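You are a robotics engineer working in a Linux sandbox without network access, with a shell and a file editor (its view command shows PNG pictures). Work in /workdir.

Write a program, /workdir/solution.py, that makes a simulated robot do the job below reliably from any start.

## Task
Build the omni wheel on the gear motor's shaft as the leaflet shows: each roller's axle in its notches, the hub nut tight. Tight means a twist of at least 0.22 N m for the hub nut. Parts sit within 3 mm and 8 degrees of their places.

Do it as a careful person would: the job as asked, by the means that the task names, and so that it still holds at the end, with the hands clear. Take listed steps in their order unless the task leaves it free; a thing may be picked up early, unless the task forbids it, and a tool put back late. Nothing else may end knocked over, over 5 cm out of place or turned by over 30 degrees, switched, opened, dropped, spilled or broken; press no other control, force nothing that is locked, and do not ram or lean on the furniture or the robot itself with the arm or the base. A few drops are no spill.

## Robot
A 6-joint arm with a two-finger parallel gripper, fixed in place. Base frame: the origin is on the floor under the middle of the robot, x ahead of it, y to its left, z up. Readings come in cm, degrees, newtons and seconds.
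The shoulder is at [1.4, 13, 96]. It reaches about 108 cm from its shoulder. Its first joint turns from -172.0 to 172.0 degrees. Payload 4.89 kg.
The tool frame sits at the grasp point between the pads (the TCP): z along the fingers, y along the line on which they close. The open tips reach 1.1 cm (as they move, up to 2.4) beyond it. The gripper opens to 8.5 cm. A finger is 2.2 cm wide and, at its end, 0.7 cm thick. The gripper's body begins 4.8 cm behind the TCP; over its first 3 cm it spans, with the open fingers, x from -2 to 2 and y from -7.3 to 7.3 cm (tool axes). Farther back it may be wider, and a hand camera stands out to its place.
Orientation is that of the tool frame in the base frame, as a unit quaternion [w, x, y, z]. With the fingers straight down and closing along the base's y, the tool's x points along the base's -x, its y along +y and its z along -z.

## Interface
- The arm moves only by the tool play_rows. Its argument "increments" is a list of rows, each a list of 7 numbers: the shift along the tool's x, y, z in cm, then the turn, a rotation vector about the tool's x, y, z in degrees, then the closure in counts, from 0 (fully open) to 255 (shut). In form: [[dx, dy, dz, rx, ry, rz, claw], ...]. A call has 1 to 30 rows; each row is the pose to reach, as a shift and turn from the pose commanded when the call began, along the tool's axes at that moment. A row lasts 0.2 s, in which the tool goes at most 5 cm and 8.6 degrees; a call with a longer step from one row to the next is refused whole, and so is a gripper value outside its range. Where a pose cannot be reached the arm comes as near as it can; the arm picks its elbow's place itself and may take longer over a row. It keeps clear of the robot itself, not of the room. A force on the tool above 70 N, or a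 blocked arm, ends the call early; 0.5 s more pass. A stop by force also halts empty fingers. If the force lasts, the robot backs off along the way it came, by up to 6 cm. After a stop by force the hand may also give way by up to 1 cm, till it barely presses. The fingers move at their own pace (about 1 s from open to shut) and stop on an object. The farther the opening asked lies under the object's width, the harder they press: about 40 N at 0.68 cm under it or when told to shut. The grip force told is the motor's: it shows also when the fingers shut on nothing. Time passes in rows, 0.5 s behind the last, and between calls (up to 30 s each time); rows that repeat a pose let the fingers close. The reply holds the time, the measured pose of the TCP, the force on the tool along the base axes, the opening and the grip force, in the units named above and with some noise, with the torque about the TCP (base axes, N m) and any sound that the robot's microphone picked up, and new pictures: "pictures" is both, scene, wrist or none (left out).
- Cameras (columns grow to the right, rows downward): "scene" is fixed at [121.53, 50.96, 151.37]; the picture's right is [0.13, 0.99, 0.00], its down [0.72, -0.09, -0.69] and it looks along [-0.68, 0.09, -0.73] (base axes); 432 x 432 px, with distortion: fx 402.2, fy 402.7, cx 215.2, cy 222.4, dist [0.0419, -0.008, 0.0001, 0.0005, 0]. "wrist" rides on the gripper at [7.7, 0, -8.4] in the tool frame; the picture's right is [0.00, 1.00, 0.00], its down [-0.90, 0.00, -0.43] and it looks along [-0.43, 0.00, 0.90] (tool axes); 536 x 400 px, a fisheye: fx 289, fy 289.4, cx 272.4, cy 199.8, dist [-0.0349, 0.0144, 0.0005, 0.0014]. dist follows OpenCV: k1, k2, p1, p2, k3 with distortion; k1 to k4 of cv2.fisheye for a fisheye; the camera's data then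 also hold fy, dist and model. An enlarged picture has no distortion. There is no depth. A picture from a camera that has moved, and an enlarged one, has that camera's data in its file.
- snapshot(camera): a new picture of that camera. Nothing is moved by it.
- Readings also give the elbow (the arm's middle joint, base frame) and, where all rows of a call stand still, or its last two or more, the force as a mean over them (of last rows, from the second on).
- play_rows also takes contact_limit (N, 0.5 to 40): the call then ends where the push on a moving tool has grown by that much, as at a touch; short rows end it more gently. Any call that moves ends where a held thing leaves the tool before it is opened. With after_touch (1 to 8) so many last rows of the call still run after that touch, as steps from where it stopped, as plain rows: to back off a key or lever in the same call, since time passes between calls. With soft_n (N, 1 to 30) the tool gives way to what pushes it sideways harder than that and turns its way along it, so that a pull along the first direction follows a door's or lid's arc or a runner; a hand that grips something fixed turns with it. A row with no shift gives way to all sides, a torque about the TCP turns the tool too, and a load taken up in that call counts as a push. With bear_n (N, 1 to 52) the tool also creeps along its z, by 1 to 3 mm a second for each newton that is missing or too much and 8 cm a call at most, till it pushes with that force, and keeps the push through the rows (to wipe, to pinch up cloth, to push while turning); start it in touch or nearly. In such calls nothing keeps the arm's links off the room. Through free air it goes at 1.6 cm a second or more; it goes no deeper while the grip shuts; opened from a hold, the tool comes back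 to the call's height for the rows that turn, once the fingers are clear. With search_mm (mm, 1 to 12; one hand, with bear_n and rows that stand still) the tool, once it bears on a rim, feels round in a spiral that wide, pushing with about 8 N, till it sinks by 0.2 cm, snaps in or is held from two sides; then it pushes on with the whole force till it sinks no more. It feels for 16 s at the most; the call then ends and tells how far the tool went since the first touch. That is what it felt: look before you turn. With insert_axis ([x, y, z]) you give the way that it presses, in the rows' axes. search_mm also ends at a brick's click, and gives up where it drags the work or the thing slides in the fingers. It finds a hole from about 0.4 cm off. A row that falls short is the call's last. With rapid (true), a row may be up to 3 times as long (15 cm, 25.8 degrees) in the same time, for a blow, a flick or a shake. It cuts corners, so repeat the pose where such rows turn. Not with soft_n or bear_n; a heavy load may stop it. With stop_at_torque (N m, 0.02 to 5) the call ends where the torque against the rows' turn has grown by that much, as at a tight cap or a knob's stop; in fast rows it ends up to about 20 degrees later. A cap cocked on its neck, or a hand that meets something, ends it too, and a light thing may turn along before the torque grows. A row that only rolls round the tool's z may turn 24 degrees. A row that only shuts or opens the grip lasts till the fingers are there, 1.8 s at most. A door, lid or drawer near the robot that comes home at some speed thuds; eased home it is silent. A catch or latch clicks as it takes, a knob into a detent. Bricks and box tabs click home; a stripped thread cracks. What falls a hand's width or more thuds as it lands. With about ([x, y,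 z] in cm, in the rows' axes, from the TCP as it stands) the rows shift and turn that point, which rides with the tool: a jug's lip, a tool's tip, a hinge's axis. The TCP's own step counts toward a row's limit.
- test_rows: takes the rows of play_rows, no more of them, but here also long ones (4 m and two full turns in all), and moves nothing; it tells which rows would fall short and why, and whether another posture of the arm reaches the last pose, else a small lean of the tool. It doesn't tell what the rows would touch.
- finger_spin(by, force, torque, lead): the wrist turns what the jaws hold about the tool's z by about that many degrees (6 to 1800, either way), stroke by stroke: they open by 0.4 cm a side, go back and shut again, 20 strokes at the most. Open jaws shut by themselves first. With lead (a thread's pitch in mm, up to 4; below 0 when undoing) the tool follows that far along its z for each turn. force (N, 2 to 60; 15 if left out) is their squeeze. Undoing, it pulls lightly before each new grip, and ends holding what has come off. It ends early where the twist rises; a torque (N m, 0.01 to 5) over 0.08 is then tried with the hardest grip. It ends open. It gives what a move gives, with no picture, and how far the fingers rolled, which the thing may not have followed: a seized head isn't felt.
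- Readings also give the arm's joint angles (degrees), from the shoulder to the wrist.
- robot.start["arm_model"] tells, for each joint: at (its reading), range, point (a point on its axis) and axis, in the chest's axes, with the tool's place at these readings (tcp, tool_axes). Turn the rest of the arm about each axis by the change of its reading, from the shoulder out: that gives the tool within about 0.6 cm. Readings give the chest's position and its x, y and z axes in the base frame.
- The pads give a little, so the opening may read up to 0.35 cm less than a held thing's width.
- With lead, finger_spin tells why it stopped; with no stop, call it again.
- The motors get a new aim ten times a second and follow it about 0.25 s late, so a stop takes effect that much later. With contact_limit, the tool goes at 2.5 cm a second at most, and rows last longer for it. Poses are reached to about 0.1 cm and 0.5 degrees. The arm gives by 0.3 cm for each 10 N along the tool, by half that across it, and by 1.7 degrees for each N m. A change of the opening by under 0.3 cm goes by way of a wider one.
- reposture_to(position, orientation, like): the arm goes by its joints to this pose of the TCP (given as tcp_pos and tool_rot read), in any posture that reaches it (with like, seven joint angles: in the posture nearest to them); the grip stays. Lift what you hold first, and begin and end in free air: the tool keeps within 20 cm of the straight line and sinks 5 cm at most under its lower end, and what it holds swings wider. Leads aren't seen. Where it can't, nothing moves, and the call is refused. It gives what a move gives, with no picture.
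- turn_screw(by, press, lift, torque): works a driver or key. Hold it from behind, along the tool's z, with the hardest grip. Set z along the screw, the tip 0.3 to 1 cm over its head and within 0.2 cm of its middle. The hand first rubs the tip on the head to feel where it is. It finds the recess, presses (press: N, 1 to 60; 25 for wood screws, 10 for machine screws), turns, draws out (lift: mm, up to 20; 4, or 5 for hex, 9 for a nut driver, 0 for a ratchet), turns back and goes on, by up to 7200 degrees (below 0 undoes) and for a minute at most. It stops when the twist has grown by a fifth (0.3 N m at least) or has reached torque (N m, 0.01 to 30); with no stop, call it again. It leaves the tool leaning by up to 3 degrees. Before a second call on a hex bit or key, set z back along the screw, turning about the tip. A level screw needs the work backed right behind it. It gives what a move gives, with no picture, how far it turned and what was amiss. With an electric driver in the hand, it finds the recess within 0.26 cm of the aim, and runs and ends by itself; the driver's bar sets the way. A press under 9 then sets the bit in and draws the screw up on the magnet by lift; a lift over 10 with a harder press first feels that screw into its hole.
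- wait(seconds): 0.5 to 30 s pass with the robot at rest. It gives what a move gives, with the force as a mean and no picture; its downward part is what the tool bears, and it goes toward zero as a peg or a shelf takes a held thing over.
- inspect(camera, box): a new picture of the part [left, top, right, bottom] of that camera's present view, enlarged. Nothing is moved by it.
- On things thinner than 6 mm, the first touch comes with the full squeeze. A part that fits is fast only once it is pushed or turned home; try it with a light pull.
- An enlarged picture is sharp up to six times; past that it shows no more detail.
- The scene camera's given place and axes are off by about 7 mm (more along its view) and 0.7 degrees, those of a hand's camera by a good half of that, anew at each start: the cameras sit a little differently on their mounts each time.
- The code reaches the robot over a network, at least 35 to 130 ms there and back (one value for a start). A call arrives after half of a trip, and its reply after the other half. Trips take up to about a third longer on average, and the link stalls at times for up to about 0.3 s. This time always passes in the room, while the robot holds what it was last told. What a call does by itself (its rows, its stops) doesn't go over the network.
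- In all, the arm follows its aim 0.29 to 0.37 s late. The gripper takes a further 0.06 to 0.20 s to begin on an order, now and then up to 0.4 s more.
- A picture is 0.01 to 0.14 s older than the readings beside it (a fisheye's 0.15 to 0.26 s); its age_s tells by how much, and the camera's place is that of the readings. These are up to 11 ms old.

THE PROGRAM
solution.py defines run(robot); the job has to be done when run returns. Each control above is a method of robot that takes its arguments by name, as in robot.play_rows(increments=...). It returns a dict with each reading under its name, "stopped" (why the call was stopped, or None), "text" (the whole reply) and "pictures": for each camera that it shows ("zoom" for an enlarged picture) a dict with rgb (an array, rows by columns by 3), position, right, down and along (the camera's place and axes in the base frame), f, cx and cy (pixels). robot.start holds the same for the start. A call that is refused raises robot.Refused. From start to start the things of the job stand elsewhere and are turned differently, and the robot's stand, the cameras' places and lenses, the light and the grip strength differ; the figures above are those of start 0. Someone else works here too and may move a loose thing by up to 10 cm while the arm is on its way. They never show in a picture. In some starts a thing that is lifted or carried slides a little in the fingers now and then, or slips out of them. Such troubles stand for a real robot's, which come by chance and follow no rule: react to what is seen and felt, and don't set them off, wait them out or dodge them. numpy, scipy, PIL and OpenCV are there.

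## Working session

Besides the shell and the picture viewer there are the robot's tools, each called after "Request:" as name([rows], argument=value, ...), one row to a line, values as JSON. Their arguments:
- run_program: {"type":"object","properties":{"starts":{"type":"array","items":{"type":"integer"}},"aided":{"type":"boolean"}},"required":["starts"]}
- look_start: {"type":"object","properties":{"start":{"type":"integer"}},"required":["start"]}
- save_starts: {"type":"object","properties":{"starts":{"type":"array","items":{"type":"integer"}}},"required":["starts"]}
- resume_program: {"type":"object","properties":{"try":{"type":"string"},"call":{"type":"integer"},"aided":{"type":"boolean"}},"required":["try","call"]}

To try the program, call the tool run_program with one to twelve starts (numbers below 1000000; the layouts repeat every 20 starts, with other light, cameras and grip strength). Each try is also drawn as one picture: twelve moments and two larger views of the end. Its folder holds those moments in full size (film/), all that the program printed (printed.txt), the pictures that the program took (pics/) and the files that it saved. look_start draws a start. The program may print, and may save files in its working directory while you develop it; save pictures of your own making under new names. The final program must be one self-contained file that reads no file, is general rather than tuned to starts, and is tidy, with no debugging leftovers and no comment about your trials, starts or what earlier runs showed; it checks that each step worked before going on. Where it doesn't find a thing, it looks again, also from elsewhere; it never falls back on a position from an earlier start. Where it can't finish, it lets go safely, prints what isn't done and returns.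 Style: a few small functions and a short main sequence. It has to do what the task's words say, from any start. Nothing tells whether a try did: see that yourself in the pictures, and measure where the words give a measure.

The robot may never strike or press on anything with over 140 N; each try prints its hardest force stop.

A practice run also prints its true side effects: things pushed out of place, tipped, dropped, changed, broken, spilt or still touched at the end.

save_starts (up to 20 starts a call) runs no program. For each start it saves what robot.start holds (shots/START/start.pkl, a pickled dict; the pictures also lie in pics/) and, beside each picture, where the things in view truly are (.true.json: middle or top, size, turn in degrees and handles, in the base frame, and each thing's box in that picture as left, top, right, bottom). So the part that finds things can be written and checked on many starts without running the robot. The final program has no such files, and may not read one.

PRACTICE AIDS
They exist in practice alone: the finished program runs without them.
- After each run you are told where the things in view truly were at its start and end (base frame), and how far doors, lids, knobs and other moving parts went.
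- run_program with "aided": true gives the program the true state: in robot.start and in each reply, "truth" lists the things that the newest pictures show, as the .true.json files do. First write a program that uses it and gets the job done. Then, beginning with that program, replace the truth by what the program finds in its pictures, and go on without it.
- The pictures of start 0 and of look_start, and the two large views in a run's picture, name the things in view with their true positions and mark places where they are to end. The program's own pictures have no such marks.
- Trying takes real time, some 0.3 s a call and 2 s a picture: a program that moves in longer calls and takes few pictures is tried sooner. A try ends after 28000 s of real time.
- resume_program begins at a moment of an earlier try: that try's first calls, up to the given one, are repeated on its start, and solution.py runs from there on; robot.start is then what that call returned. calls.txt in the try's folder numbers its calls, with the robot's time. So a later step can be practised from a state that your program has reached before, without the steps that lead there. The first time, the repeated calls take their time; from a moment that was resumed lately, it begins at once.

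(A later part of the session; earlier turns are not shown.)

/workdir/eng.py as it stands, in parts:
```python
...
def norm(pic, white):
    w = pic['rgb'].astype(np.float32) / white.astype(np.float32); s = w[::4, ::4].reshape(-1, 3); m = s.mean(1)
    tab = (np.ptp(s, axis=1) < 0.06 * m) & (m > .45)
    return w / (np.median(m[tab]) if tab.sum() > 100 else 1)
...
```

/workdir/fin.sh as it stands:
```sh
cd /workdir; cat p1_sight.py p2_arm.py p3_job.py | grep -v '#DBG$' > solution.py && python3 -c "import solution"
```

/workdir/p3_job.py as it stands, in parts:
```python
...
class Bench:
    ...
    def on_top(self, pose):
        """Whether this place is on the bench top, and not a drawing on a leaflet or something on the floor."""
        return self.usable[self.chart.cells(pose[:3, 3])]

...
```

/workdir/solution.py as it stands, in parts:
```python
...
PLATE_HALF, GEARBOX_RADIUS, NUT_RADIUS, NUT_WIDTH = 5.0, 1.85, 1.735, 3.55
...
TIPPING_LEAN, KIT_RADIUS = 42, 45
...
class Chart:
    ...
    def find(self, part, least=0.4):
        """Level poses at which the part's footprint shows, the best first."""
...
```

```bash
cd /workdir; cat p3_job.py
```

```text
# ---------------------------------------------------------------- the bench: what is known of it

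def ring(radius, height):
    return np.c_[circle(radius, int(12 * radius) + 6), np.full(int(12 * radius) + 6, height)]


def levelled(roller):
    """A roller's pose, turned about the axle till its y is level."""
    axle = roller[:3, 0]
    return pose_of(roller[:3, 3], (0, 0, heading(axle))) @ pose_of(turn=(0, slant(axle) - 90, 0))


class Bench:
    """The arm, its hand camera and what they have found out."""

    def __init__(self, robot):
        self.robot, self.arm = robot, Arm(robot)
        self.mount = np.zeros(6)
        self.level = self.arm.base[2] - BENCH_BELOW_CHEST
        self.colour = np.array([0.93, 1, 0.86]) * np.percentile(robot.start["pictures"]["scene"]["rgb"][..., 1], 75)
        self.lens = Shot(robot.start["pictures"]["wrist"], self.colour, self.mount)
        self.middle = self.plate = self.motor = self.wheel = None
        self.chart = self.usable = self.leeway = self.cards = None
        self.held = self.hold = None
        self.leads, self.taken = {}, []
        self.dice = np.random.default_rng(0)
        self.setbacks, self.nut_on = 0, False

    @property
    def holding(self):
        return self.held is not None and self.arm.width > 1.5

    def snapshot(self, camera="wrist"):
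        picture = self.robot.snapshot(camera=camera)["pictures"][camera]
        return Shot(picture, self.colour, self.mount if camera == "wrist" else np.zeros(6))

    def zoom(self, point, radius):
        """An enlarged picture of the ball of this radius round the point."""
        point = carry(self.lens.tool @ inv(self.arm.pose), point)
        size = np.array(self.lens.pixels.shape[1::-1])
        half = np.clip(self.lens.picture["f"] * np.arctan(radius / norm(point - self.lens.given[:3, 3])), 45, 160)
        centre = np.clip(self.lens.project(point), half, size - half)
        box = [int(v) for v in (*(centre - half), *(centre + half))]
        return Shot(self.robot.inspect(camera="wrist", box=box)["pictures"]["zoom"], self.colour, self.mount)

    def travel(self, goal, rest=3):
        """Goes to the goal over everything that stands on the bench."""
        arm, height = self.arm, self.level + TRAVEL - 2
        if arm.aim[2, 3] < height - 0.5:
            arm.go(arm.drawn_in(raised(arm.aim, height - arm.aim[2, 3])), rest=0)
        if goal[2, 3] < height:
            arm.go(arm.drawn_in(raised(goal, height - goal[2, 3])), rest=0)
        arm.go(goal, rest=rest)

    def view(self, point, radius, *how, **options):
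        """An enlarged picture of the point from one of the arm's vantages."""
        self.travel(self.arm.vantage(point, *how, **options))
        return self.zoom(point, radius)

    def fixtures(self, with_wheel=True):
        """Points on the motor and on the wheel."""
        rings = [(r, 0.2) for r in (3, 3.7, 4.4, PLATE_HALF)] + [(2.2, 0.8), (2.2, 1.4)]
        rings += [(GEARBOX_RADIUS, z) for z in np.linspace(2, 7, 7)]
        rings += [(1.1, SHOULDER), (0.7, 8.5), (0.7, 9.5), (0.7, HEX_TOP), (0.4, 11.3), (0.4, SHAFT_TIP)]
        if with_wheel and self.wheel is not None:
            rings += [(r, SHOULDER + z) for r in (3.5, 5.5, 7.4) for z in (-0.4, 1, 2.2)]
        return carry(self.motor, np.vstack([ring(*size) for size in rings]))

    def on_top(self, pose):
        """Whether this place is on the bench top, and not a drawing on a leaflet or something on the floor."""
        return self.usable[self.chart.cells(pose[:3, 3])]

    def cards_near(self, point):
        return self.cards[norm(self.cards[:, :2] - point[:2], axis=1) < 32]

    def clutter(self, point):
        """Points over all that the chart shows round this point, for a hand that leans low over the bench."""
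        points = self.chart.points[(self.chart.layers["bench"] < 0.5) & self.usable][::6] + (0, 0, 3.5)
        gaps = norm(points[:, :2] - point[:2], axis=1)
        return points[(gaps > 4.5) & (gaps < 25)]

    def hiding(self, tool, point):
        """How much the motor and the wheel are in the way of the camera's sight of the point: 0 to 1."""
        points = self.fixtures(point[2] < self.level + 5) - point
        points = points[points[:, 2] > 2]
        if not len(points):
            return 0.0
        return ramp(norm(np.cross(points, unit(carry(tool, CAMERA_AT) - point)), axis=1).min(), 3, 0.5)


def chart_of(bench, shots, centre, half, step=0.25, height=1):
    return Chart(shots, (*centre[:2], bench.level + height), half, step, bench.wheel)


def sweep(bench, views):
    """Wide pictures of the bench from high above."""
    shots = []
    for bearing, radius, twist, lean in views:
        bench.travel(bench.arm.drawn_in(bench.arm.placed(bearing, radius, bench.level + 38, twist, lean)))
        shots.append(bench.snapshot())
    return shots


def spot_hub(bench):
    """Where the hub roughly lies, from the fixed camera's picture or else from a sweep of the hand's."""
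    found = chart_of(bench, [bench.snapshot("scene")], bench.arm.base, 115, 0.4).find(HUB, 0.45)
    if not found or bench.setbacks % 2:
        shots = sweep(bench, [(bearing, 55, 0, 0) for bearing in range(-60, 100, 30)])
        found = chart_of(bench, shots, bench.arm.base, 115, 0.4).find(HUB, 0.5)
    if not found:
        raise Setback("the hub is not in sight")
    return found[0]


def hub_near(bench, shot, place):
    found = chart_of(bench, [shot], place[:3, 3], 25).find(HUB, 0.5)
    if not found:
        raise Setback("the hub is not where it was seen")
    return raised(found[0], -1)


def learn_colour(bench, place):
    """Learns the bench top's colour in the hand camera, round this place. Gives the picture."""
    arm = bench.arm
    arm.go(arm.drawn_in(raised(arm.aim, max(0, bench.level + 32 - arm.aim[2, 3]))), rest=0)
    bench.travel(arm.vantage(place[:3, 3], height=30))
    shot = bench.snapshot()
    around = shot.project(carry(place, np.vstack([ring(radius, 0) for radius in (9, 11, 13)])))
    bench.colour = np.median(cv2.remap(shot.picture["rgb"], *np.float32(around.T[:, None]), cv2.INTER_LINEAR)[0], 0)
    return Shot(shot.picture, bench.colour, bench.mount)


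def calibrate(bench):
    """Learns the hand camera's true place and the bench's height from several views of the hub."""
    bench.mount[:] = 0
    hub, shots, upright = spot_hub(bench), [], (1, 1, 1, 0, 0, 5)
    hub = hub_near(bench, learn_colour(bench, hub), hub)
    for how in ((0, 0, 22), (-80, 0, 17, 8), (-80, 0, 14), (-150, 10, 19), (0, 25, 14), (90, 20, 18), (100, 0, 17, 8)):
        shots.append(bench.view(hub[:3, 3] + (0, 0, 1), 10, *how))
        hub, _ = fit(shots[-1:], HUB, hub_near(bench, shots[-1], hub), upright)
        hub, share = fit(shots, HUB, hub, upright, 1.6, (0.5,) * 6)
        log("cal", hub, share, bench.mount)  #DBG
    dbg_draw("cal", "hub")  #DBG
    dbg_truth(bench, HUB, hub)  #DBG
    if share < 0.6:
        raise Setback("the views of the hub do not agree")
    bench.level, bench.middle = hub[2, 3], hub[:3, 3]


def survey_views(bench):
    """Bearing from the kit, radius, twist and lean for each picture; after a setback also from behind and afar."""
    if bench.motor is None:
        views = [(20, 52, 0, 0), (16, 70, 0, 24), (-12, 70, 0, 24), (-40, 70, 0, 24), (-44, 52, 0, 0), (-12, 52, 0, 0)]
    else:
        views = [(22, 52, 0, 0), (16, 70, 0, 24), (-16, 70, 0, 24), (-22, 52, 0, 0)]
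    if bench.setbacks:
        views += [(-42, 50, 0, 0), (-38, 68, 0, 20), (-16, 88, -130, 25), (14, 88, -150, 25), (38, 68, 0, 20),
                  (42, 50, 0, 0), (0, 42, 0, 10)]
    return views


def note_leads(bench, chart, part, least):
    """Puts the places at which the chart shows this kind of part before the earlier leads."""
    leads = [pose for pose in chart.find(part, least) if bench.on_top(pose)]
    earlier = [old for old in bench.leads.get(part.name, []) if all(apart(old, new) > 3 for new in leads)]
    bench.leads[part.name] = leads + earlier


def survey(bench):
    """Charts the bench: where the large things stand, and where each kind of part seems to lie."""
    bearing = heading(bench.middle - bench.arm.base)
    shots = sweep(bench, [(bearing + turn, *view) for turn, *view in survey_views(bench)])
    chart = chart_of(bench, shots, bench.middle, 70)
    top, large = chart.regions()
    bench.chart, bench.usable, bench.leeway, bench.taken = chart, top & ~large, chart.distance_to(large), []
    heights = np.minimum(CARD_SLOPE * (chart.distance_to(~large) + 0.5), CARD_HEIGHT)
    bench.cards = (chart.points + heights[..., None] * [0, 0, 1])[::4, ::4][large[::4, ::4]]
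    for part, least in ((PLATE, 0.3), (HUB, 0.33), (COVER, 0.3), (ROLLER, 0.35), (NUT, 0.35)):
        note_leads(bench, chart, part, least)
    for part in FALLEN_NUTS:
        leads = [lead for lead in chart.find(part, 0.25) if bench.on_top(lead)]
        bench.leads[part.name] = [lead for lead in leads if PLATE_HALF + 2 < norm(lead[:3, 3] - bench.middle) < KIT_RADIUS]
    dbg_chart(bench)  #DBG


def measure_shaft(bench, guess):
    """The pose of the motor's shaft, x toward a corner of its hexagon, from two opposite views; None if not there."""
    shots, places = [], []
    for twist in (100, -100):
        shots.append(bench.view(raised(guess, HEX_TOP)[:3, 3], 2.6, twist, height=6, aside=CAMERA_AT[0]))
        guess, share = fit(shots[-1:], GEARBOX, guess, GEARBOX.slack, 1.2)
        log("motor", guess, share)  #DBG
        dbg_draw("motor", "gearbox")  #DBG
        if share < 0.5:
            return None
        places.append(guess[:3, 3])
    yaw = hexagon_yaw(shots, np.add(places, (0, 0, HEX_TOP)))
    log("hex", yaw, bench.arm.polar(guess)[:2], "apart", norm(places[0] - places[1]))  #DBG
    return pose_of(np.mean(places, 0), (0, 0, yaw))


def find_motor(bench):
    survey(bench)
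    for lead in bench.leads["plate"]:
        shaft = measure_shaft(bench, raised(lead, -1))
        if shaft is not None:
            bench.motor, bench.middle = shaft, shaft[:3, 3]
            bench.plate = pose_of(shaft[:3, 3], turn_of(lead))
            return
    raise Setback("the motor is not in sight")


# ---------------------------------------------------------------- picking up and putting down

def measure(bench, part, shots, guesses, reach=0.8):
    """The pose of a loose part, from the guess that fits best, and the share of its outline that is seen."""
    if part is ROLLER:
        guesses = [guess @ pose_of(turn=(0, tilt, 0)) for guess in guesses for tilt in (0, 20, -20)]
    if part is STANDING_NUT:
        guesses = [guess @ spin(yaw) for guess in guesses for yaw in (0, 20, -20)]
    pose, share = max((fit(shots, part, guess, part.slack, reach) for guess in guesses), key=lambda found: found[1])
    if part is NUT and abs(pose[2, 3] - bench.level) < 0.35:
        pose, share = fit(shots, part, raised(pose, bench.level - pose[2, 3]), (1, 1, 0, 0, 0, 0), reach)
    dbg_fit(shots, part, pose, share)  #DBG
    return levelled(pose) if part in (ROLLER, STANDING_NUT) else pose, share


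def best_view(bench, point):
    """A picture of the point from where the motor and the wheel hide it least and the hand has room."""
    arm, obstacles = bench.arm, np.vstack([bench.fixtures(), bench.cards_near(point)])

    def cost(how):
        tool = arm.vantage(point, *how)
        cramped = max(0, 1.5 - clearance(arm, tool, OPEN, OPEN, obstacles))
        return bench.hiding(tool, point) + cramped + abs(how[0]) / 500 + abs(how[3]) / 25

    return bench.view(point, 10.5, *min(product((0, 50, -50, 100, -100, 140, -140), [0], [TRAVEL], (0, -8)), key=cost))


def follow(bench, part, lead, again=True):
    """Looks closely at a lead. Gives the pose of the part there, or near it, and the picture; else None."""
    shot, guesses = best_view(bench, lead[:3, 3]), []
    for height in (1, 3) if part in STARS else (1,):
        found = filter(bench.on_top, chart_of(bench, [shot], lead[:3, 3], 13, height=height).find(part, 0.3))
        guesses += [raised(pose, part.rest - 1) for pose in sorted(found, key=lambda pose: apart(pose, lead))[:1]]
    if not guesses:
        return None
    pose, share = measure(bench, part, [shot], guesses)
    log("locate", part.name, pose, share)  #DBG
    dbg_draw("locate", part.name)  #DBG
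    dbg_truth(bench, part, pose)  #DBG
    if apart(pose, lead) > 3:
        return follow(bench, part, guesses[0], False) if again else None
    if part is NUT and shot.shows("bench", carry(pose, ring(1.45, 1.57))) > 0.12:
        return None
    return (pose, shot) if share > 0.55 and abs(pose[2, 0]) < 0.7 else None


def seek(bench, part):
    """Follows the leads till one shows a loose part; else gives None."""
    found = None
    while bench.leads[part.name] and not found:
        found = follow(bench, part, bench.leads[part.name].pop(0))
    return found


def locate(bench, part):
    """Seeks a loose part, if need be after a new survey."""
    found = seek(bench, part)
    if not found:
        survey(bench)
        found = seek(bench, part) or part is NUT and right_nut(bench)
    if not found:
        raise Setback(f"no loose {part.name} is in sight")
    return found


def obstacles_round(bench, part, pose, shot):
    """Points on top of whatever lies or stands round the part."""
    aloft = pose[2, 3] > bench.level + 5
    points = [np.vstack([bench.fixtures(not aloft), bench.cards_near(pose[:3, 3])])]
    if part in FALLEN_NUTS:
        points.append(bench.clutter(pose[:3, 3]))
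    if aloft and part is ROLLER and bench.wheel is not None:
        arms = carry(bench.wheel, HUB.outline(np.array([0, 0, 1e3]))[0])
        rollers = carry(bench.wheel, ring(AXLE_RADIUS, AXLE_HEIGHT + ROLLER_MID))
        return np.vstack([*points, arms, rollers[norm(rollers - pose[:3, 3], axis=1) > 3.5]])
    chart = Chart([shot], pose[:3, 3] + (0, 0, 1.3 - part.rest), 9, 0.3)
    beyond = (abs(carry(inv(pose), chart.points)[..., :2]) - abs(part.footprint).max(0)).max(-1)
    off_plate = abs(carry(inv(bench.plate), chart.points)[..., :2]).max(-1) > PLATE_HALF + 1
    floor = bench.level + (SHOULDER if aloft else 0)
    for colour, height in (("red", 2.4), ("blue", 1.0), ("yellow", 1.6), ("dark", 1.3), ("wood", 0.5)):
        there = (chart.layers[colour] > 0.6) & (beyond > 0.4) & (off_plate | (colour != "dark"))
        there = cv2.morphologyEx(np.uint8(there), cv2.MORPH_OPEN, np.ones((5, 5) if colour == "dark" else (3, 3))) > 0
        points.append(np.c_[chart.points[there][:, :2], np.full(there.sum(), floor + height)])
    dbg_obstacles(shot, points)  #DBG
    return np.vstack(points)


def choose_grasp(bench, part, pose, obstacles):
    """The grasp within reach that keeps best clear of the obstacles; after setbacks the choice varies."""
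    arm, rated = bench.arm, []
    for option in grasps_of(part):
        tool = pose @ option.tool
        if slant(-tool[:3, 2]) < 56 and arm.reaches(tool) and arm.reaches(backed(tool, 3)):
            luck = bench.dice.uniform(0, 0.4 * bench.setbacks)
< truncated lines 309-438 >
...rn))
    convey(bench, raised(place, CARRY) @ inv(bench.hold))
    check_hold(bench)
    arm.go(raised(place, 1.5) @ inv(bench.hold), pace=1.5, rest=0)
    arm.move(raised(place, -0.5) @ inv(bench.hold), pace=0.3, contact_limit=3)
    log("aside", place, inv(place) @ arm.pose @ bench.hold)  #DBG
    bench.leads[part.name].insert(0, place)
    release(bench)


def top_side(bench):
    """Above zero if the held nut's dark top is on the hand camera's side; its shiny underside mirrors the bench."""
    if bench.held is UPTURNED_NUT:
        return -bench.hold[0, 2]
    face = bench.arm.pose @ bench.hold @ pose_of(turn=(0, np.copysign(90, bench.hold[0, 0]), 0))
    return bench.zoom(face[:3, 3], 4).shows("dark", carry(face, ring(1.25, 0.75))) - 0.7


def tip_over(bench):
    """Sets the held nut down with the hand leaning so that the nut's top turns upward, and lets it sink from there."""
    arm = bench.arm
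    top = top_side(bench)  #DBG
    lean = -np.copysign(TIPPING_LEAN, top_side(bench))
    spot = np.append(free_spot(bench, arm.aim[:2, 3], 4), bench.level)
    obstacles = np.vstack([bench.fixtures(), bench.cards_near(spot), bench.clutter(spot)])

    def tool(yaw, lean, height):
        return (pose_of(spot + (0, 0, height), (0, 0, yaw)) @ pose_of(turn=(0, -lean, 0)) @ FINGERS_DOWN
                @ pose_of(-bench.hold[:3, 3]))

    def cost(yaw):
        upright, leaning = tool(yaw, 0, 2), tool(yaw, lean, 2)
        beyond = not (arm.reaches(upright) and arm.reaches(leaning))
        cramped = max(0, 1 - clearance(arm, leaning, NUT_WIDTH, NUT_WIDTH + 1, obstacles))
        return 100 * beyond + 2 * cramped + arm.awry(leaning) + abs(arm.polar(upright)[3]) / 180

    yaw = min(range(0, 360, 10), key=cost)
    log("tip", spot, yaw, lean, top, cost(yaw), arm.polar(tool(yaw, lean, 1)))  #DBG
    arm.go(arm.drawn_in(raised(arm.placed(*arm.polar(arm.aim)[:4]), 1)), pace=1.5, rest=0)
    convey(bench, tool(yaw, 0, CARRY + NUT_RADIUS))
    arm.go(tool(yaw, lean, 4.5), pace=1.5)
    arm.move(tool(yaw, lean, 0.8), pace=0.3, contact_limit=3)
    for part in (NUT, *FALLEN_NUTS):
        bench.leads[part.name].insert(0, pose_of(spot))
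    release(bench)


def right_nut(bench):
    """Tips a nut that has fallen on its rim or its top till it lies right side up. Gives what seek then finds."""
    for part in FALLEN_NUTS * 3:
        fallen = seek(bench, part)
        if fallen:
            pick(bench, part, *fallen)
            tip_over(bench)
            found = seek(bench, NUT)
            if found:
                return found
    return None


def tool_for(bench, seats, lean):
    """Of seats that serve equally, the one that the held part is best brought to; None if all need more lean."""
    arm, rated = bench.arm, []
    for seat in seats:
        tool = seat @ inv(bench.hold)
        if slant(-tool[:3, 2]) < lean and arm.reaches(raised(tool, 2), 0.4):
            twist, out = arm.polar(tool)[3:5]
            rated.append(((twist / 90) ** 2 + (slant(-tool[:3, 2]) - 0.5 * out) / 2 + apart(tool, arm.aim) / 20, seat))
    return min(rated, key=lambda entry: entry[0])[1] if rated else None


def fetch(bench, part, seats, lean, found=None):
    """Takes a part up so that it can be put on one of the seats, by way of the bench if need be. Gives that seat."""
    for _ in range(3):
        pick(bench, part, *(found or locate(bench, part)))
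        seat = tool_for(bench, seats, lean)
        if seat is not None and (part is not ROLLER or abs(bench.hold[0, 0]) > 0.9):
            return seat
        set_aside(bench)
        found = None
    raise Setback(f"the {part.name} cannot be taken from above")


def insert(bench, seat, hover, force):
    """Lowers the held part onto its seat from this height above it, and keeps hold of it."""
    arm, part = bench.arm, bench.held

    def gap():
        return (arm.pose @ bench.hold)[2, 3] - seat[2, 3]

    convey(bench, raised(seat, hover) @ inv(bench.hold))
    dbg_save(bench, seat)  #DBG
    for _ in range(4):
        check_hold(bench)
        arm.go(arm.drawn_in(raised(seat, hover - 0.6) @ inv(bench.hold)), pace=0.5, turn=3)
        arm.move(raised(seat, -0.4) @ inv(bench.hold), pace=0.3, contact_limit=force)
        log("down", inv(seat) @ arm.pose @ bench.hold)  #DBG
        if gap() > 0.25 and bench.holding:
            arm.press(force + 2, 3)
            log("pressed", inv(seat) @ arm.pose @ bench.hold)  #DBG
        if gap() < 0.25 and apart(arm.pose @ bench.hold, seat) < 0.8:
            return
        arm.go(arm.drawn_in(raised(arm.aim, hover - gap())), pace=1, rest=3)
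    raise Setback(f"the {part.name} does not go into its place")


# ---------------------------------------------------------------- the steps of the job

def move_away(bench, part, radius):
    """Sets aside the parts of this kind within the radius of the motor, the outer first. Tells if there was one."""
    leads, moved = sorted(bench.leads[part.name], key=lambda lead: -apart(lead, bench.motor)), False
    bench.leads[part.name] = [lead for lead in bench.leads[part.name] if apart(lead, bench.motor) >= radius]
    for lead in leads[len(bench.leads[part.name]):]:
        found = follow(bench, part, lead)
        if found and apart(found[0], bench.motor) < radius:
            pick(bench, part, *found)
            set_aside(bench)
            moved = True
        elif found:
            bench.leads[part.name].append(found[0])
    return moved


def clear_motor(bench):
    """Moves the parts that would come to lie under the wheel, till a look from both sides shows no more."""
    if bench.setbacks:
        survey(bench)
    foot = bench.motor[:3, 3]
    for _ in range(3):
        for twist in (-100, 100):
            chart = chart_of(bench, [bench.view(foot, 16, twist)], foot, 14)
            note_leads(bench, chart, ROLLER, 0.35)
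            note_leads(bench, chart, NUT, 0.45)
            dbg_near(bench, chart)  #DBG
        if not move_away(bench, ROLLER, 13) | move_away(bench, NUT, 11.5):
            return


def view_wheel(bench):
    return [bench.view(raised(bench.motor, SHOULDER + 1)[:3, 3], 10, twist, height=11) for twist in (-50, 50)]


def seated(shots, part, seat, slack):
    """The part's measured pose if it sits on the seat, else None."""
    pose, share = fit(shots, part, seat, slack, 0.7)
    off = inv(seat) @ pose
    log("seated?", part.name, off, share)  #DBG
    return pose if share > 0.4 and norm(off[:3, 3]) < 0.25 and norm(turn_of(off)) < 6 else None


def on_motor(bench, part):
    """Seeks a part on the shaft or on the wheel. Gives its pose and a picture, or None."""
    shots, least, best = view_wheel(bench), 0.4, None
    for height in np.arange(SHOULDER, SHAFT_TIP + 1):
        chart = Chart(shots, raised(bench.motor, height + 1)[:3, 3], 12)
        for guess in chart.find(part, 0.25)[:1]:
            pose, share = fit(shots, part, raised(guess, -1), HUB.slack, 1.2)
            log("on motor?", pose, share)  #DBG
            if share > least and pose[2, 3] > bench.level + 5:
                least, best = share, (pose, shots[0])
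    dbg_draw("onmotor", part.name)  #DBG
    return best


def take_off(bench, part):
    """Puts the part back on the bench if it has been left on the motor."""
    found = on_motor(bench, part)
    if found:
        pick(bench, part, *found)
        set_aside(bench)


def mount_star(bench, part, seat):
    """Puts the hub or the cover on its seat, at any sixth of a turn. Gives its measured pose."""
    seat = fetch(bench, part, [seat @ spin(60 * k) for k in range(6)], 55)
    insert(bench, seat, bench.level + OVER_SHAFT - seat[2, 3], 6)
    release(bench)
    pose = seated(view_wheel(bench), part, seat, (0.3, 0.3, 1, 2, 2, 5))
    dbg_draw("mounted", part.name)  #DBG
    if pose is None:
        raise Setback(f"the {part.name} does not sit in its place")
    return pose


def mount_hub(bench):
    if bench.setbacks:
        take_off(bench, HUB)
    if bench.setbacks > 1:
        find_motor(bench)
    bench.wheel = mount_star(bench, HUB, raised(bench.motor, SHOULDER))


def check_rollers(bench):
    """Gives the slots without a well seated roller, and a roller that lies astray on the wheel, if any."""
    shots = view_wheel(bench)
    wheel = seated(shots, HUB, bench.wheel, (0.2, 0.2, 0.2, 2, 2, 4))
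    bench.wheel = bench.wheel if wheel is None else wheel
    slots = [bench.wheel @ spin(30 + 60 * k) @ pose_of((AXLE_RADIUS, 0, AXLE_HEIGHT), (0, 0, 90)) for k in range(6)]
    chart = Chart(shots[:1], bench.wheel[:3, 3] + (0, 0, 1.5), 12)
    empty, stray = list(range(6)), None
    for guess in chart.find(ROLLER, 0.3):
        k = np.argmin([apart(guess, slot) for slot in slots])
        at_slot = k in empty and apart(guess, slots[k]) < 1
        if at_slot and seated(shots, ROLLER, slots[k], (0.3, 0.3, 0.5, 0, 6, 6)) is not None:
            empty.remove(k)
            dbg_truth(bench, ROLLER, slots[k])  #DBG
            continue
        pose, share = measure(bench, ROLLER, shots, [guess])
        log("stray?", pose, share)  #DBG
        if share > 0.4 and pose[2, 3] > bench.wheel[2, 3]:
            stray = pose, shots[0]
    dbg_draw("rollers", "hub", "roller")  #DBG
    return [slots[k] for k in empty], stray


def mount_rollers(bench):
    for _ in range(10):
        empty, stray = check_rollers(bench)
        if not empty:
            return
        seats = [slot @ spin(flip) @ pose_of(turn=(roll, 0, 0))
                 for slot, flip, roll in product(empty, (0, 180), (0, 4, -4))]
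        insert(bench, fetch(bench, ROLLER, seats, 13, stray), 2.6, 3)
        release(bench)
    raise Setback("a roller does not stay in its notches")


def mount_cover(bench):
    if bench.setbacks:
        take_off(bench, COVER)
        mount_rollers(bench)
    mount_star(bench, COVER, raised(bench.wheel, ARMS_TOP))


def nut_seat(bench, height):
    return raised(bench.motor, SHOULDER + ARMS_TOP + COVER_HEIGHT + height)


def reach_round_nut(bench, twist):
    """Brings the open fingers to both sides of the nut on the shaft."""
    arm = bench.arm
    goal = arm.placed(*arm.polar(nut_seat(bench, 0.8 + tip(NUT_WIDTH)))[:3], twist)
    arm.grip(NUT_WIDTH + 1.7)
    bench.held = None
    if norm(arm.aim[:3, 3] - goal[:3, 3]) > 1.5:
        bench.travel(raised(goal, 3))
    arm.go(goal, pace=1)


def start_nut(bench):
    """Turns the nut under a light push till a light pull shows that the thread holds."""
    arm = bench.arm
    for _ in range(3):
        reach_round_nut(bench, 130)
        arm.grip(0)
        if abs(arm.width - NUT_WIDTH) > 0.5:
            raise Setback("the nut is not on the shaft")
        for _ in range(2):
            arm.play([arm.aim @ spin(7.5 * k) for k in range(1, 19)], bear_n=6)
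        arm.go(raised(arm.aim, 0.2), pace=0.2)
        fast = not arm.move(raised(arm.aim, 0.6), pace=0.1, contact_limit=4)
        log('started', inv(nut_seat(bench, 0.8 + tip(3.55))) @ arm.pose @ FINGERS_DOWN, fast, arm.width, arm.reading['ft_force'])  #DBG
        if fast:
            return
        arm.press(6, 3)
    raise Setback("the nut does not take the thread")


def spin_nut(bench, degrees, torque):
    """Turns the nut on; tells whether the twist has reached the torque."""
    arm = bench.arm
    reach_round_nut(bench, np.clip(arm.polar(arm.aim)[3], -150, 130))
    arm.reading = bench.robot.finger_spin(by=degrees, torque=torque, lead=PITCH_MM)
    arm.resync()
    log('spun', inv(nut_seat(bench, 0.8 + tip(3.5))) @ arm.pose @ FINGERS_DOWN, arm.reading['stopped'])  #DBG
    return "torque asked" in (arm.reading["stopped"] or "")


def tighten_nut(bench):
    """Runs the nut down till it is tight, gives it a firmer last turn, and checks that it lies on the cover."""
    if not any(spin_nut(bench, 900, 1.4 * TIGHT_NM) for _ in range(6)):
        raise Setback("the nut does not get tight")
    spin_nut(bench, 30, 1.9 * TIGHT_NM)
    release(bench)
    if seated(view_wheel(bench), NUT, nut_seat(bench, 0), (0.2, 0.2, 0.5, 2, 2, 0)) is None:
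        raise Setback("the nut does not lie on the cover")
    dbg_draw("nut", "nut")  #DBG


def mount_nut(bench):
    found = on_motor(bench, NUT) if bench.setbacks else None
    on_shaft = found is not None and apart(found[0], bench.motor) < 0.25
    if not on_shaft:
        seats = [nut_seat(bench, THREAD) @ spin(yaw) for yaw in range(0, 360, 15)]
        insert(bench, fetch(bench, NUT, seats, 5, found), 2.4, 4)
    bench.nut_on = True
    if not on_shaft or found[0][2, 3] > nut_seat(bench, 0.4)[2, 3]:
        start_nut(bench)
    tighten_nut(bench)


def strip_wheel(bench):
    """Takes the wheel apart again, to get at a part that has fallen under it."""
    survey(bench)
    for part in [COVER] + [ROLLER] * 6 + [HUB]:
        take_off(bench, part)
    bench.wheel = None
    survey(bench)
    if not bench.leads[NUT.name]:
        right_nut(bench)


# ---------------------------------------------------------------- the job

FIND = {calibrate: "find the kit", find_motor: "find the motor"}
STRIP = {strip_wheel: "free what lies under the wheel"}
BUILD = {clear_motor: "make room for the wheel", mount_hub: "put the hub on the shaft",
         mount_rollers: "lay the six rollers in their notches", mount_cover: "put the cover on",
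         mount_nut: "screw the nut tight"}


def let_go(bench):
    """Puts down what is held, if that can be done, and draws the open hand back."""
    for may_carry in (True, True, False):
        bench.arm.resync()
        with suppress(Setback, bench.robot.Refused):
            return set_aside(bench) if may_carry and bench.holding else release(bench)


def persist(bench, step):
    """Does a step, anew after each setback. Gives None when it is done, else the last setback."""
    bench.setbacks = 0
    while True:
        try:
            return step(bench)
        except (Setback, bench.robot.Refused) as setback:
            log("SETBACK", step.__name__, str(setback).replace("the arm was stopped: stopped in ", "")[:48], dbg_state['calls'])  #DBG
            print(f"Setback: {str(setback).split(';')[0]}.")
            let_go(bench)
            bench.setbacks += 1
            if bench.setbacks == TRIES:
                return setback


def work(bench, steps):
    """Does the steps in their order. Gives None when all are done, else a report of what is not."""
    for done, step in enumerate(steps):
        log("STEP", step.__name__, dbg_state.get('calls'))  #DBG
        dbg_save(bench)  #DBG
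        trouble = persist(bench, step)
        if trouble:
            return f"Not done: {', '.join(list(steps.values())[done:])}. The trouble: {trouble}."
    return None


def run(robot):
    bench = Bench(robot)
    report = work(bench, FIND | BUILD)
    if report and bench.wheel is not None and not bench.nut_on:
        report = work(bench, STRIP | BUILD)
    bench.arm.move(bench.arm.drawn_in(raised(bench.arm.aim, 10)))
    print(report or "Done: the wheel is built and its nut is tight.")
```

```bash
cd /workdir; sed -n 305,442p p3_job.py
```

```text
    for option in grasps_of(part):
        tool = pose @ option.tool
        if slant(-tool[:3, 2]) < 56 and arm.reaches(tool) and arm.reaches(backed(tool, 3)):
            luck = bench.dice.uniform(0, 0.4 * bench.setbacks)
            awry = arm.awry(tool) if part in FALLEN_NUTS else 0
            rated.append((option.cost + (arm.polar(tool)[3] / 180) ** 2 + awry + luck, option))
    least, best = np.inf, None
    for cost, option in sorted(rated, key=lambda entry: entry[0]):
        if cost < least:
            tool = pose @ option.tool
            cost += 8 * max(0, 0.45 - clearance(arm, tool, option.width, option.opening, obstacles))
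            cost += bench.hiding(backed(tool, READY), pose[:3, 3])
            least, best = (cost, option) if cost < least else (least, best)
    if best is None:
        raise Setback(f"the {part.name} is out of reach")
    log("grasp", least, best.tool @ FINGERS_DOWN, best.opening, clearance(arm, pose @ best.tool, best.width, best.opening, obstacles))  #DBG
    return best


def approach(bench, part, pose, shot):
    """Brings the open hand before the part and measures it again from there. Gives its pose and the grasp."""
    arm, obstacles = bench.arm, obstacles_round(bench, part, pose, shot)
    for _ in range(3):
        chosen = choose_grasp(bench, part, pose, obstacles)
        tool = pose @ chosen.tool
        distance = max(READY, (bench.level + TRAVEL - 2 - tool[2, 3]) / -tool[2, 2])
        bench.travel(arm.drawn_in(backed(tool, distance)), rest=0)
        arm.go(arm.drawn_in(backed(tool, READY)), pace=2.5, rest=3)
        close = bench.zoom(pose[:3, 3], 9 if part in STARS else 4.5)
        before, (pose, share) = pose, measure(bench, part, [shot, close], [pose], 0.5)
        log("close", pose, share)  #DBG
        dbg_draw("close", part.name)  #DBG
        dbg_truth(bench, part, pose)  #DBG
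        if share < 0.3:
            raise Setback(f"the {part.name} is not where it was")
        if norm(before[:3, 3] - pose[:3, 3]) < 0.35 and norm(turn_of(inv(before) @ pose)) < 7:
            break
    return pose, chosen


def pick(bench, part, pose, shot):
    """Takes the part up and lifts it clear of the things on the bench."""
    arm = bench.arm
    bench.leads[part.name].insert(0, pose)
    pose, chosen = approach(bench, part, pose, shot)
    tool = pose @ chosen.tool
    arm.grip(chosen.opening)
    arm.go(backed(tool, 3), pace=1.5, rest=1)
    arm.move(tool, pace=0.5, contact_limit=8)
    if norm(arm.pose[:3, 3] - tool[:3, 3]) > 0.7:
        raise Setback(f"the fingers met something above the {part.name}")
    arm.grip(0)
    log("gripped", arm.width, inv(tool) @ arm.pose)  #DBG
    if not -0.45 < arm.width - chosen.width < 0.3:
        raise Setback(f"the fingers missed the {part.name}")
    bench.leads[part.name].pop(0)
    bench.taken = [(spot, size) for spot, size in bench.taken if norm(spot - pose[:2, 3]) > 2]
    bench.held, bench.hold = part, inv(arm.pose) @ pose
    bench.hold[1, 3] = 0
    if part is ROLLER:
        bench.hold = FINGERS_DOWN @ levelled(FINGERS_DOWN @ bench.hold)
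    if part in STARS:
        bench.chart.erase(part, pose)
    if part is not ROLLER and apart(pose, bench.motor) < 1.5:
        lifted = raised(arm.aim, max(1, bench.level + OVER_SHAFT - pose[2, 3]))
    else:
        lifted = backed(arm.aim, CARRY / -tool[2, 2])
    arm.go(arm.drawn_in(lifted), pace=1.5, rest=0)


def check_hold(bench):
    """Measures how the held part now sits in the fingers."""
    part, pose = bench.held, bench.arm.pose @ bench.hold
    if not bench.holding:
        raise Setback(f"the {part.name} has slipped out")
    pose, share = fit([bench.zoom(pose[:3, 3], 8 if part in STARS else 4)], part, pose, part.slide, 0.7)
    log("hold", inv(bench.hold) @ inv(bench.arm.pose) @ pose, share)  #DBG
    dbg_draw("hold", part.name)  #DBG
    dbg_truth(bench, part, pose)  #DBG
    if share > 0.25:
        bench.hold = inv(bench.arm.pose) @ pose


def convey(bench, goal):
    """Carries the held part to the tool pose goal: low over the bench, and high only to pass the motor."""
    arm, part, axis = bench.arm, bench.held, bench.motor[:2, 3]
    reach = (2.2 if bench.wheel is None else 7.4) + abs(part.footprint).max() + 1.5
    keep_off = reach + 2.5 * (part not in STARS)
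    start, end = arm.aim @ bench.hold, goal @ bench.hold
    path = np.linspace(start[:2, 3], end[:2, 3], 60)
    gaps = norm(path - axis, axis=1)
    high = bench.level + OVER_SHAFT + part.rest
    if gaps.min() < min(keep_off, gaps[0] - 0.3) or start[2, 3] > bench.level + SHOULDER:
        if start[2, 3] < bench.level + SHOULDER:
            beside = axis + np.clip(gaps[0], reach, keep_off) * unit(path[np.argmax(gaps < keep_off)] - axis)
            arm.go(arm.drawn_in(pose_of((*(beside - path[0]), 0)) @ arm.aim), pace=3, rest=0)
        arm.go(arm.drawn_in(raised(arm.aim, max(0, high - start[2, 3]))), pace=3, rest=0)
        arm.go(arm.drawn_in(raised(goal, max(0, high - end[2, 3]))), pace=3, rest=0)
    arm.go(arm.drawn_in(goal), pace=2, rest=3)


def release(bench):
    """Opens the fingers a little, draws them back and opens them wide."""
    arm = bench.arm
    arm.grip(min(arm.width + 0.9, OPEN))
    bench.held = None
    arm.go(arm.drawn_in(backed(arm.aim, 2)), pace=1, rest=0)
    arm.go(arm.drawn_in(backed(arm.aim, 5)), pace=2.5, rest=0)
    arm.grip(OPEN)


def free_spot(bench, near, radius):
    """The nearest bare place in easy reach, well off the bench's edge and the wheel, with a free way to it."""
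    chart, axis = bench.chart, bench.motor[:2, 3]
    points = chart.points[..., :2]
    room = chart.distance_to(chart.layers["bench"] < 0.7)
    for spot, size in bench.taken:
        room = np.minimum(room, norm(points - spot, axis=-1) - size)
    leeway = np.min([bench.leeway[chart.cells(axis + k * (points - axis))] for k in np.linspace(0.3, 1, 8)], 0)
    inland = chart.distance_to(~bench.usable & (bench.leeway > 0))
    lacks = (radius + 3 - room, radius + 12 - norm(points - axis, axis=-1), 3 * (11 - leeway), 13 - inland,
             3 * (norm(points - bench.arm.base[:2], axis=-1) - 84))
    cost = norm(points - near, axis=-1) + 12 * np.maximum(lacks, 0).sum(0) + 1000 * (room < radius + 0.5)
    bench.taken.append((points[np.unravel_index(cost.argmin(), cost.shape)], radius))
    return bench.taken[-1][0]


def set_aside(bench):
    """Puts the held part down on a free spot, from where it can be taken straight from above."""
    arm, part = bench.arm, bench.held
    now = arm.aim @ bench.hold
    spot = free_spot(bench, now[:2, 3], abs(part.footprint).max())
    turn = heading(spot - arm.base[:2]) - heading(now[:3, 3] - arm.base)
    place = pose_of((*spot, bench.level + part.rest), (0, 0, heading(now[:3, 0]) + turn))
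    convey(bench, raised(place, CARRY) @ inv(bench.hold))
    check_hold(bench)
    arm.go(raised(place, 1.5) @ inv(bench.hold), pace=1.5, rest=0)
    arm.move(raised(place, -0.5) @ inv(bench.hold), pace=0.3, contact_limit=3)
```

```bash
cd /workdir; cp sol_final_v3.py solution.py; ls runs | tail -20; ls runs/038_start117/dbg | sed -n 60,110p; grep -n "SETBACK\|grasp\|met" runs/038_start117/printed.txt | head -80
```

```text
033_start216
033_start218
033_start226
033_start233
033_start237
034_start46
035_start46
036_start46
037_start104
037_start107
037_start110
037_start113
037_start118
037_start201
038_start104
038_start106
038_start110
038_start113
038_start117
038_start201
060_locate.jpg
061_obst.jpg
062_close.jpg
063_hold.jpg
064_locate.jpg
065_obst.jpg
066_close.jpg
067_locate.jpg
068_locate.jpg
069_obst.jpg
070_close.jpg
071_chart.jpg
072_locate.jpg
073_locate.jpg
074_locate.jpg
075_obst.jpg
076_close.jpg
077_close.jpg
078_chart.jpg
079_locate.jpg
080_locate.jpg
081_locate.jpg
082_obst.jpg
083_close.jpg
084_close.jpg
085_chart.jpg
086_locate.jpg
087_locate.jpg
088_locate.jpg
089_obst.jpg
090_close.jpg
091_close.jpg
092_chart.jpg
093_locate.jpg
094_locate.jpg
095_locate.jpg
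096_obst.jpg
097_close.jpg
098_close.jpg
099_chart.jpg
100_locate.jpg
101_locate.jpg
102_locate.jpg
103_obst.jpg
104_close.jpg
105_close.jpg
106_chart.jpg
107_locate.jpg
108_locate.jpg
109_locate.jpg
110_obst.jpg
1:SETBACK mount_rollers row 1: the held thing left the tool; the command 198
2:SETBACK (test) found flat (array([102.4,  -7.8,  74.8]), 0) 383
3:SETBACK (test) nut lies (array([99.2, -8.7, 75.7]), 94) 459
4:SETBACK mount_nut test drop 459
5:SETBACK mount_nut the fingers met something above the standing nut 505
6:SETBACK mount_nut the fingers met something above the standing nut 554
7:SETBACK mount_nut the fingers met something above the standing nut 601
8:SETBACK mount_nut the fingers met something above the standing nut 648
9:SETBACK mount_nut the fingers met something above the standing nut 695
10:SETBACK mount_nut the fingers met something above the standing nut 742
11:SETBACK mount_cover row 6: the held thing left the tool; the command 1212
12:SETBACK mount_nut the fingers met something above the standing nut 1305
13:SETBACK mount_nut the fingers met something above the standing nut 1352
14:SETBACK mount_nut the fingers met something above the standing nut 1399
15:SETBACK mount_nut the fingers met something above the standing nut 1446
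16:SETBACK (test) found flat (array([85.3, 15.5, 74.8]), 0) 1516
17:SETBACK mount_nut row 1: the held thing left the tool; the command 1555
```

```bash
cd /workdir; ls runs/038_start117; cat mont.py | head -30; grep -n "" runs/038_start117/log.txt 2>/dev/null | sed -n 1,3p
```

```text
calls.txt
dbg
film
film.png
log.txt
pics
printed.txt
solution.py
state0.pk
state1006.pk
state1019.pk
state1039.pk
state1068.pk
state109.pk
state1097.pk
state1126.pk
state1155.pk
state1184.pk
state1197.pk
state122.pk
state1265.pk
state1278.pk
state142.pk
state1610.pk
state171.pk
state20.pk
state225.pk
state254.pk
state283.pk
state337.pk
state351.pk
state367.pk
state37.pk
state381.pk
state748.pk
state93.pk
state985.pk
state990.pk
import sys,cv2,numpy as np,pickle
def load(f):
    if f.endswith('.pkl'): return pickle.load(open(f,'rb'))['rgb'][...,::-1]
    return cv2.imread(f)
out,cols,sc=sys.argv[1],int(sys.argv[2]),float(sys.argv[3])
ims=[cv2.resize(load(f),None,fx=sc,fy=sc,interpolation=cv2.INTER_CUBIC if sc>1 else cv2.INTER_AREA) for f in sys.argv[4:]]
h=max(i.shape[0] for i in ims);w=max(i.shape[1] for i in ims)
rows=(len(ims)+cols-1)//cols
M=np.zeros((rows*h,cols*w,3),np.uint8)
for k,i in enumerate(ims):
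    M[k//cols*h:k//cols*h+i.shape[0],k%cols*w:k%cols*w+i.shape[1]]=i
cv2.imwrite(out,M)
1:STEP calibrate 0
2:saved 0 None
3:cal [80.39 14.83 73.81 | 34.6 0.0 0.0] 0.97 [-0.02 -0.    0.   -0.    0.18  0.09]
```

View /workdir/runs/038_start117/dbg/075_obst.jpg

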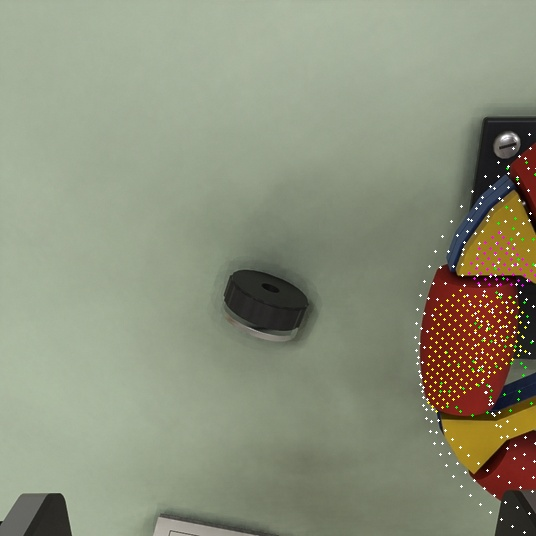

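View /workdir/runs/038_start117/dbg/077_close.jpg

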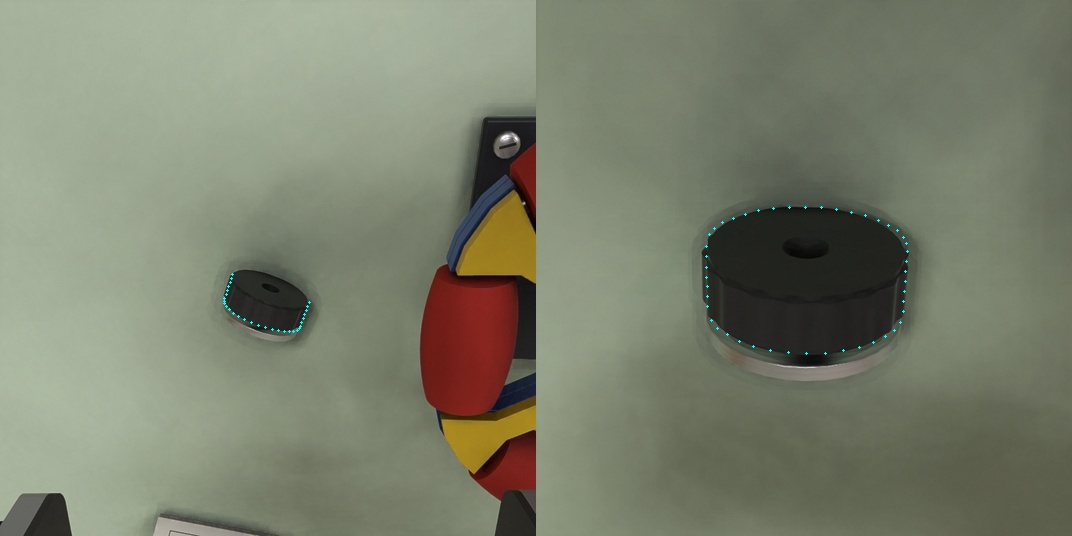

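```bash
cd /workdir; python3 - <<'E'
s=open('p3_job.py').read()
old='''        leads = [lead for lead in chart.find(part, 0.25) if bench.on_top(lead)]
        bench.leads[part.name] = [lead for lead in leads if PLATE_HALF + 2 < norm(lead[:3, 3] - bench.middle) < KIT_RADIUS]
'''
new='''        bench.leads[part.name] = [lead for lead in chart.find(part, 0.25) if bench.on_top(lead)
                                  and PLATE_HALF + 2 < norm(lead[:3, 3] - bench.middle) < KIT_RADIUS]
'''
assert old in s
open('p3_job.py','w').write(s.replace(old,new))
E
sh fin.sh; awk 'length>120' solution.py | wc -l; grep -cE "dbg|DBG|truth" solution.py; grep -n "log(" solution.py; wc -l solution.py; cp solution.py sol_final_v4.py; python3 -m pyflakes solution.py 2>&1 | head; diff sol_final_v3.py solution.py | grep -c '^[<>]'
```

```text
0
0
1335 solution.py
python3.13: No module named pyflakes
155
```

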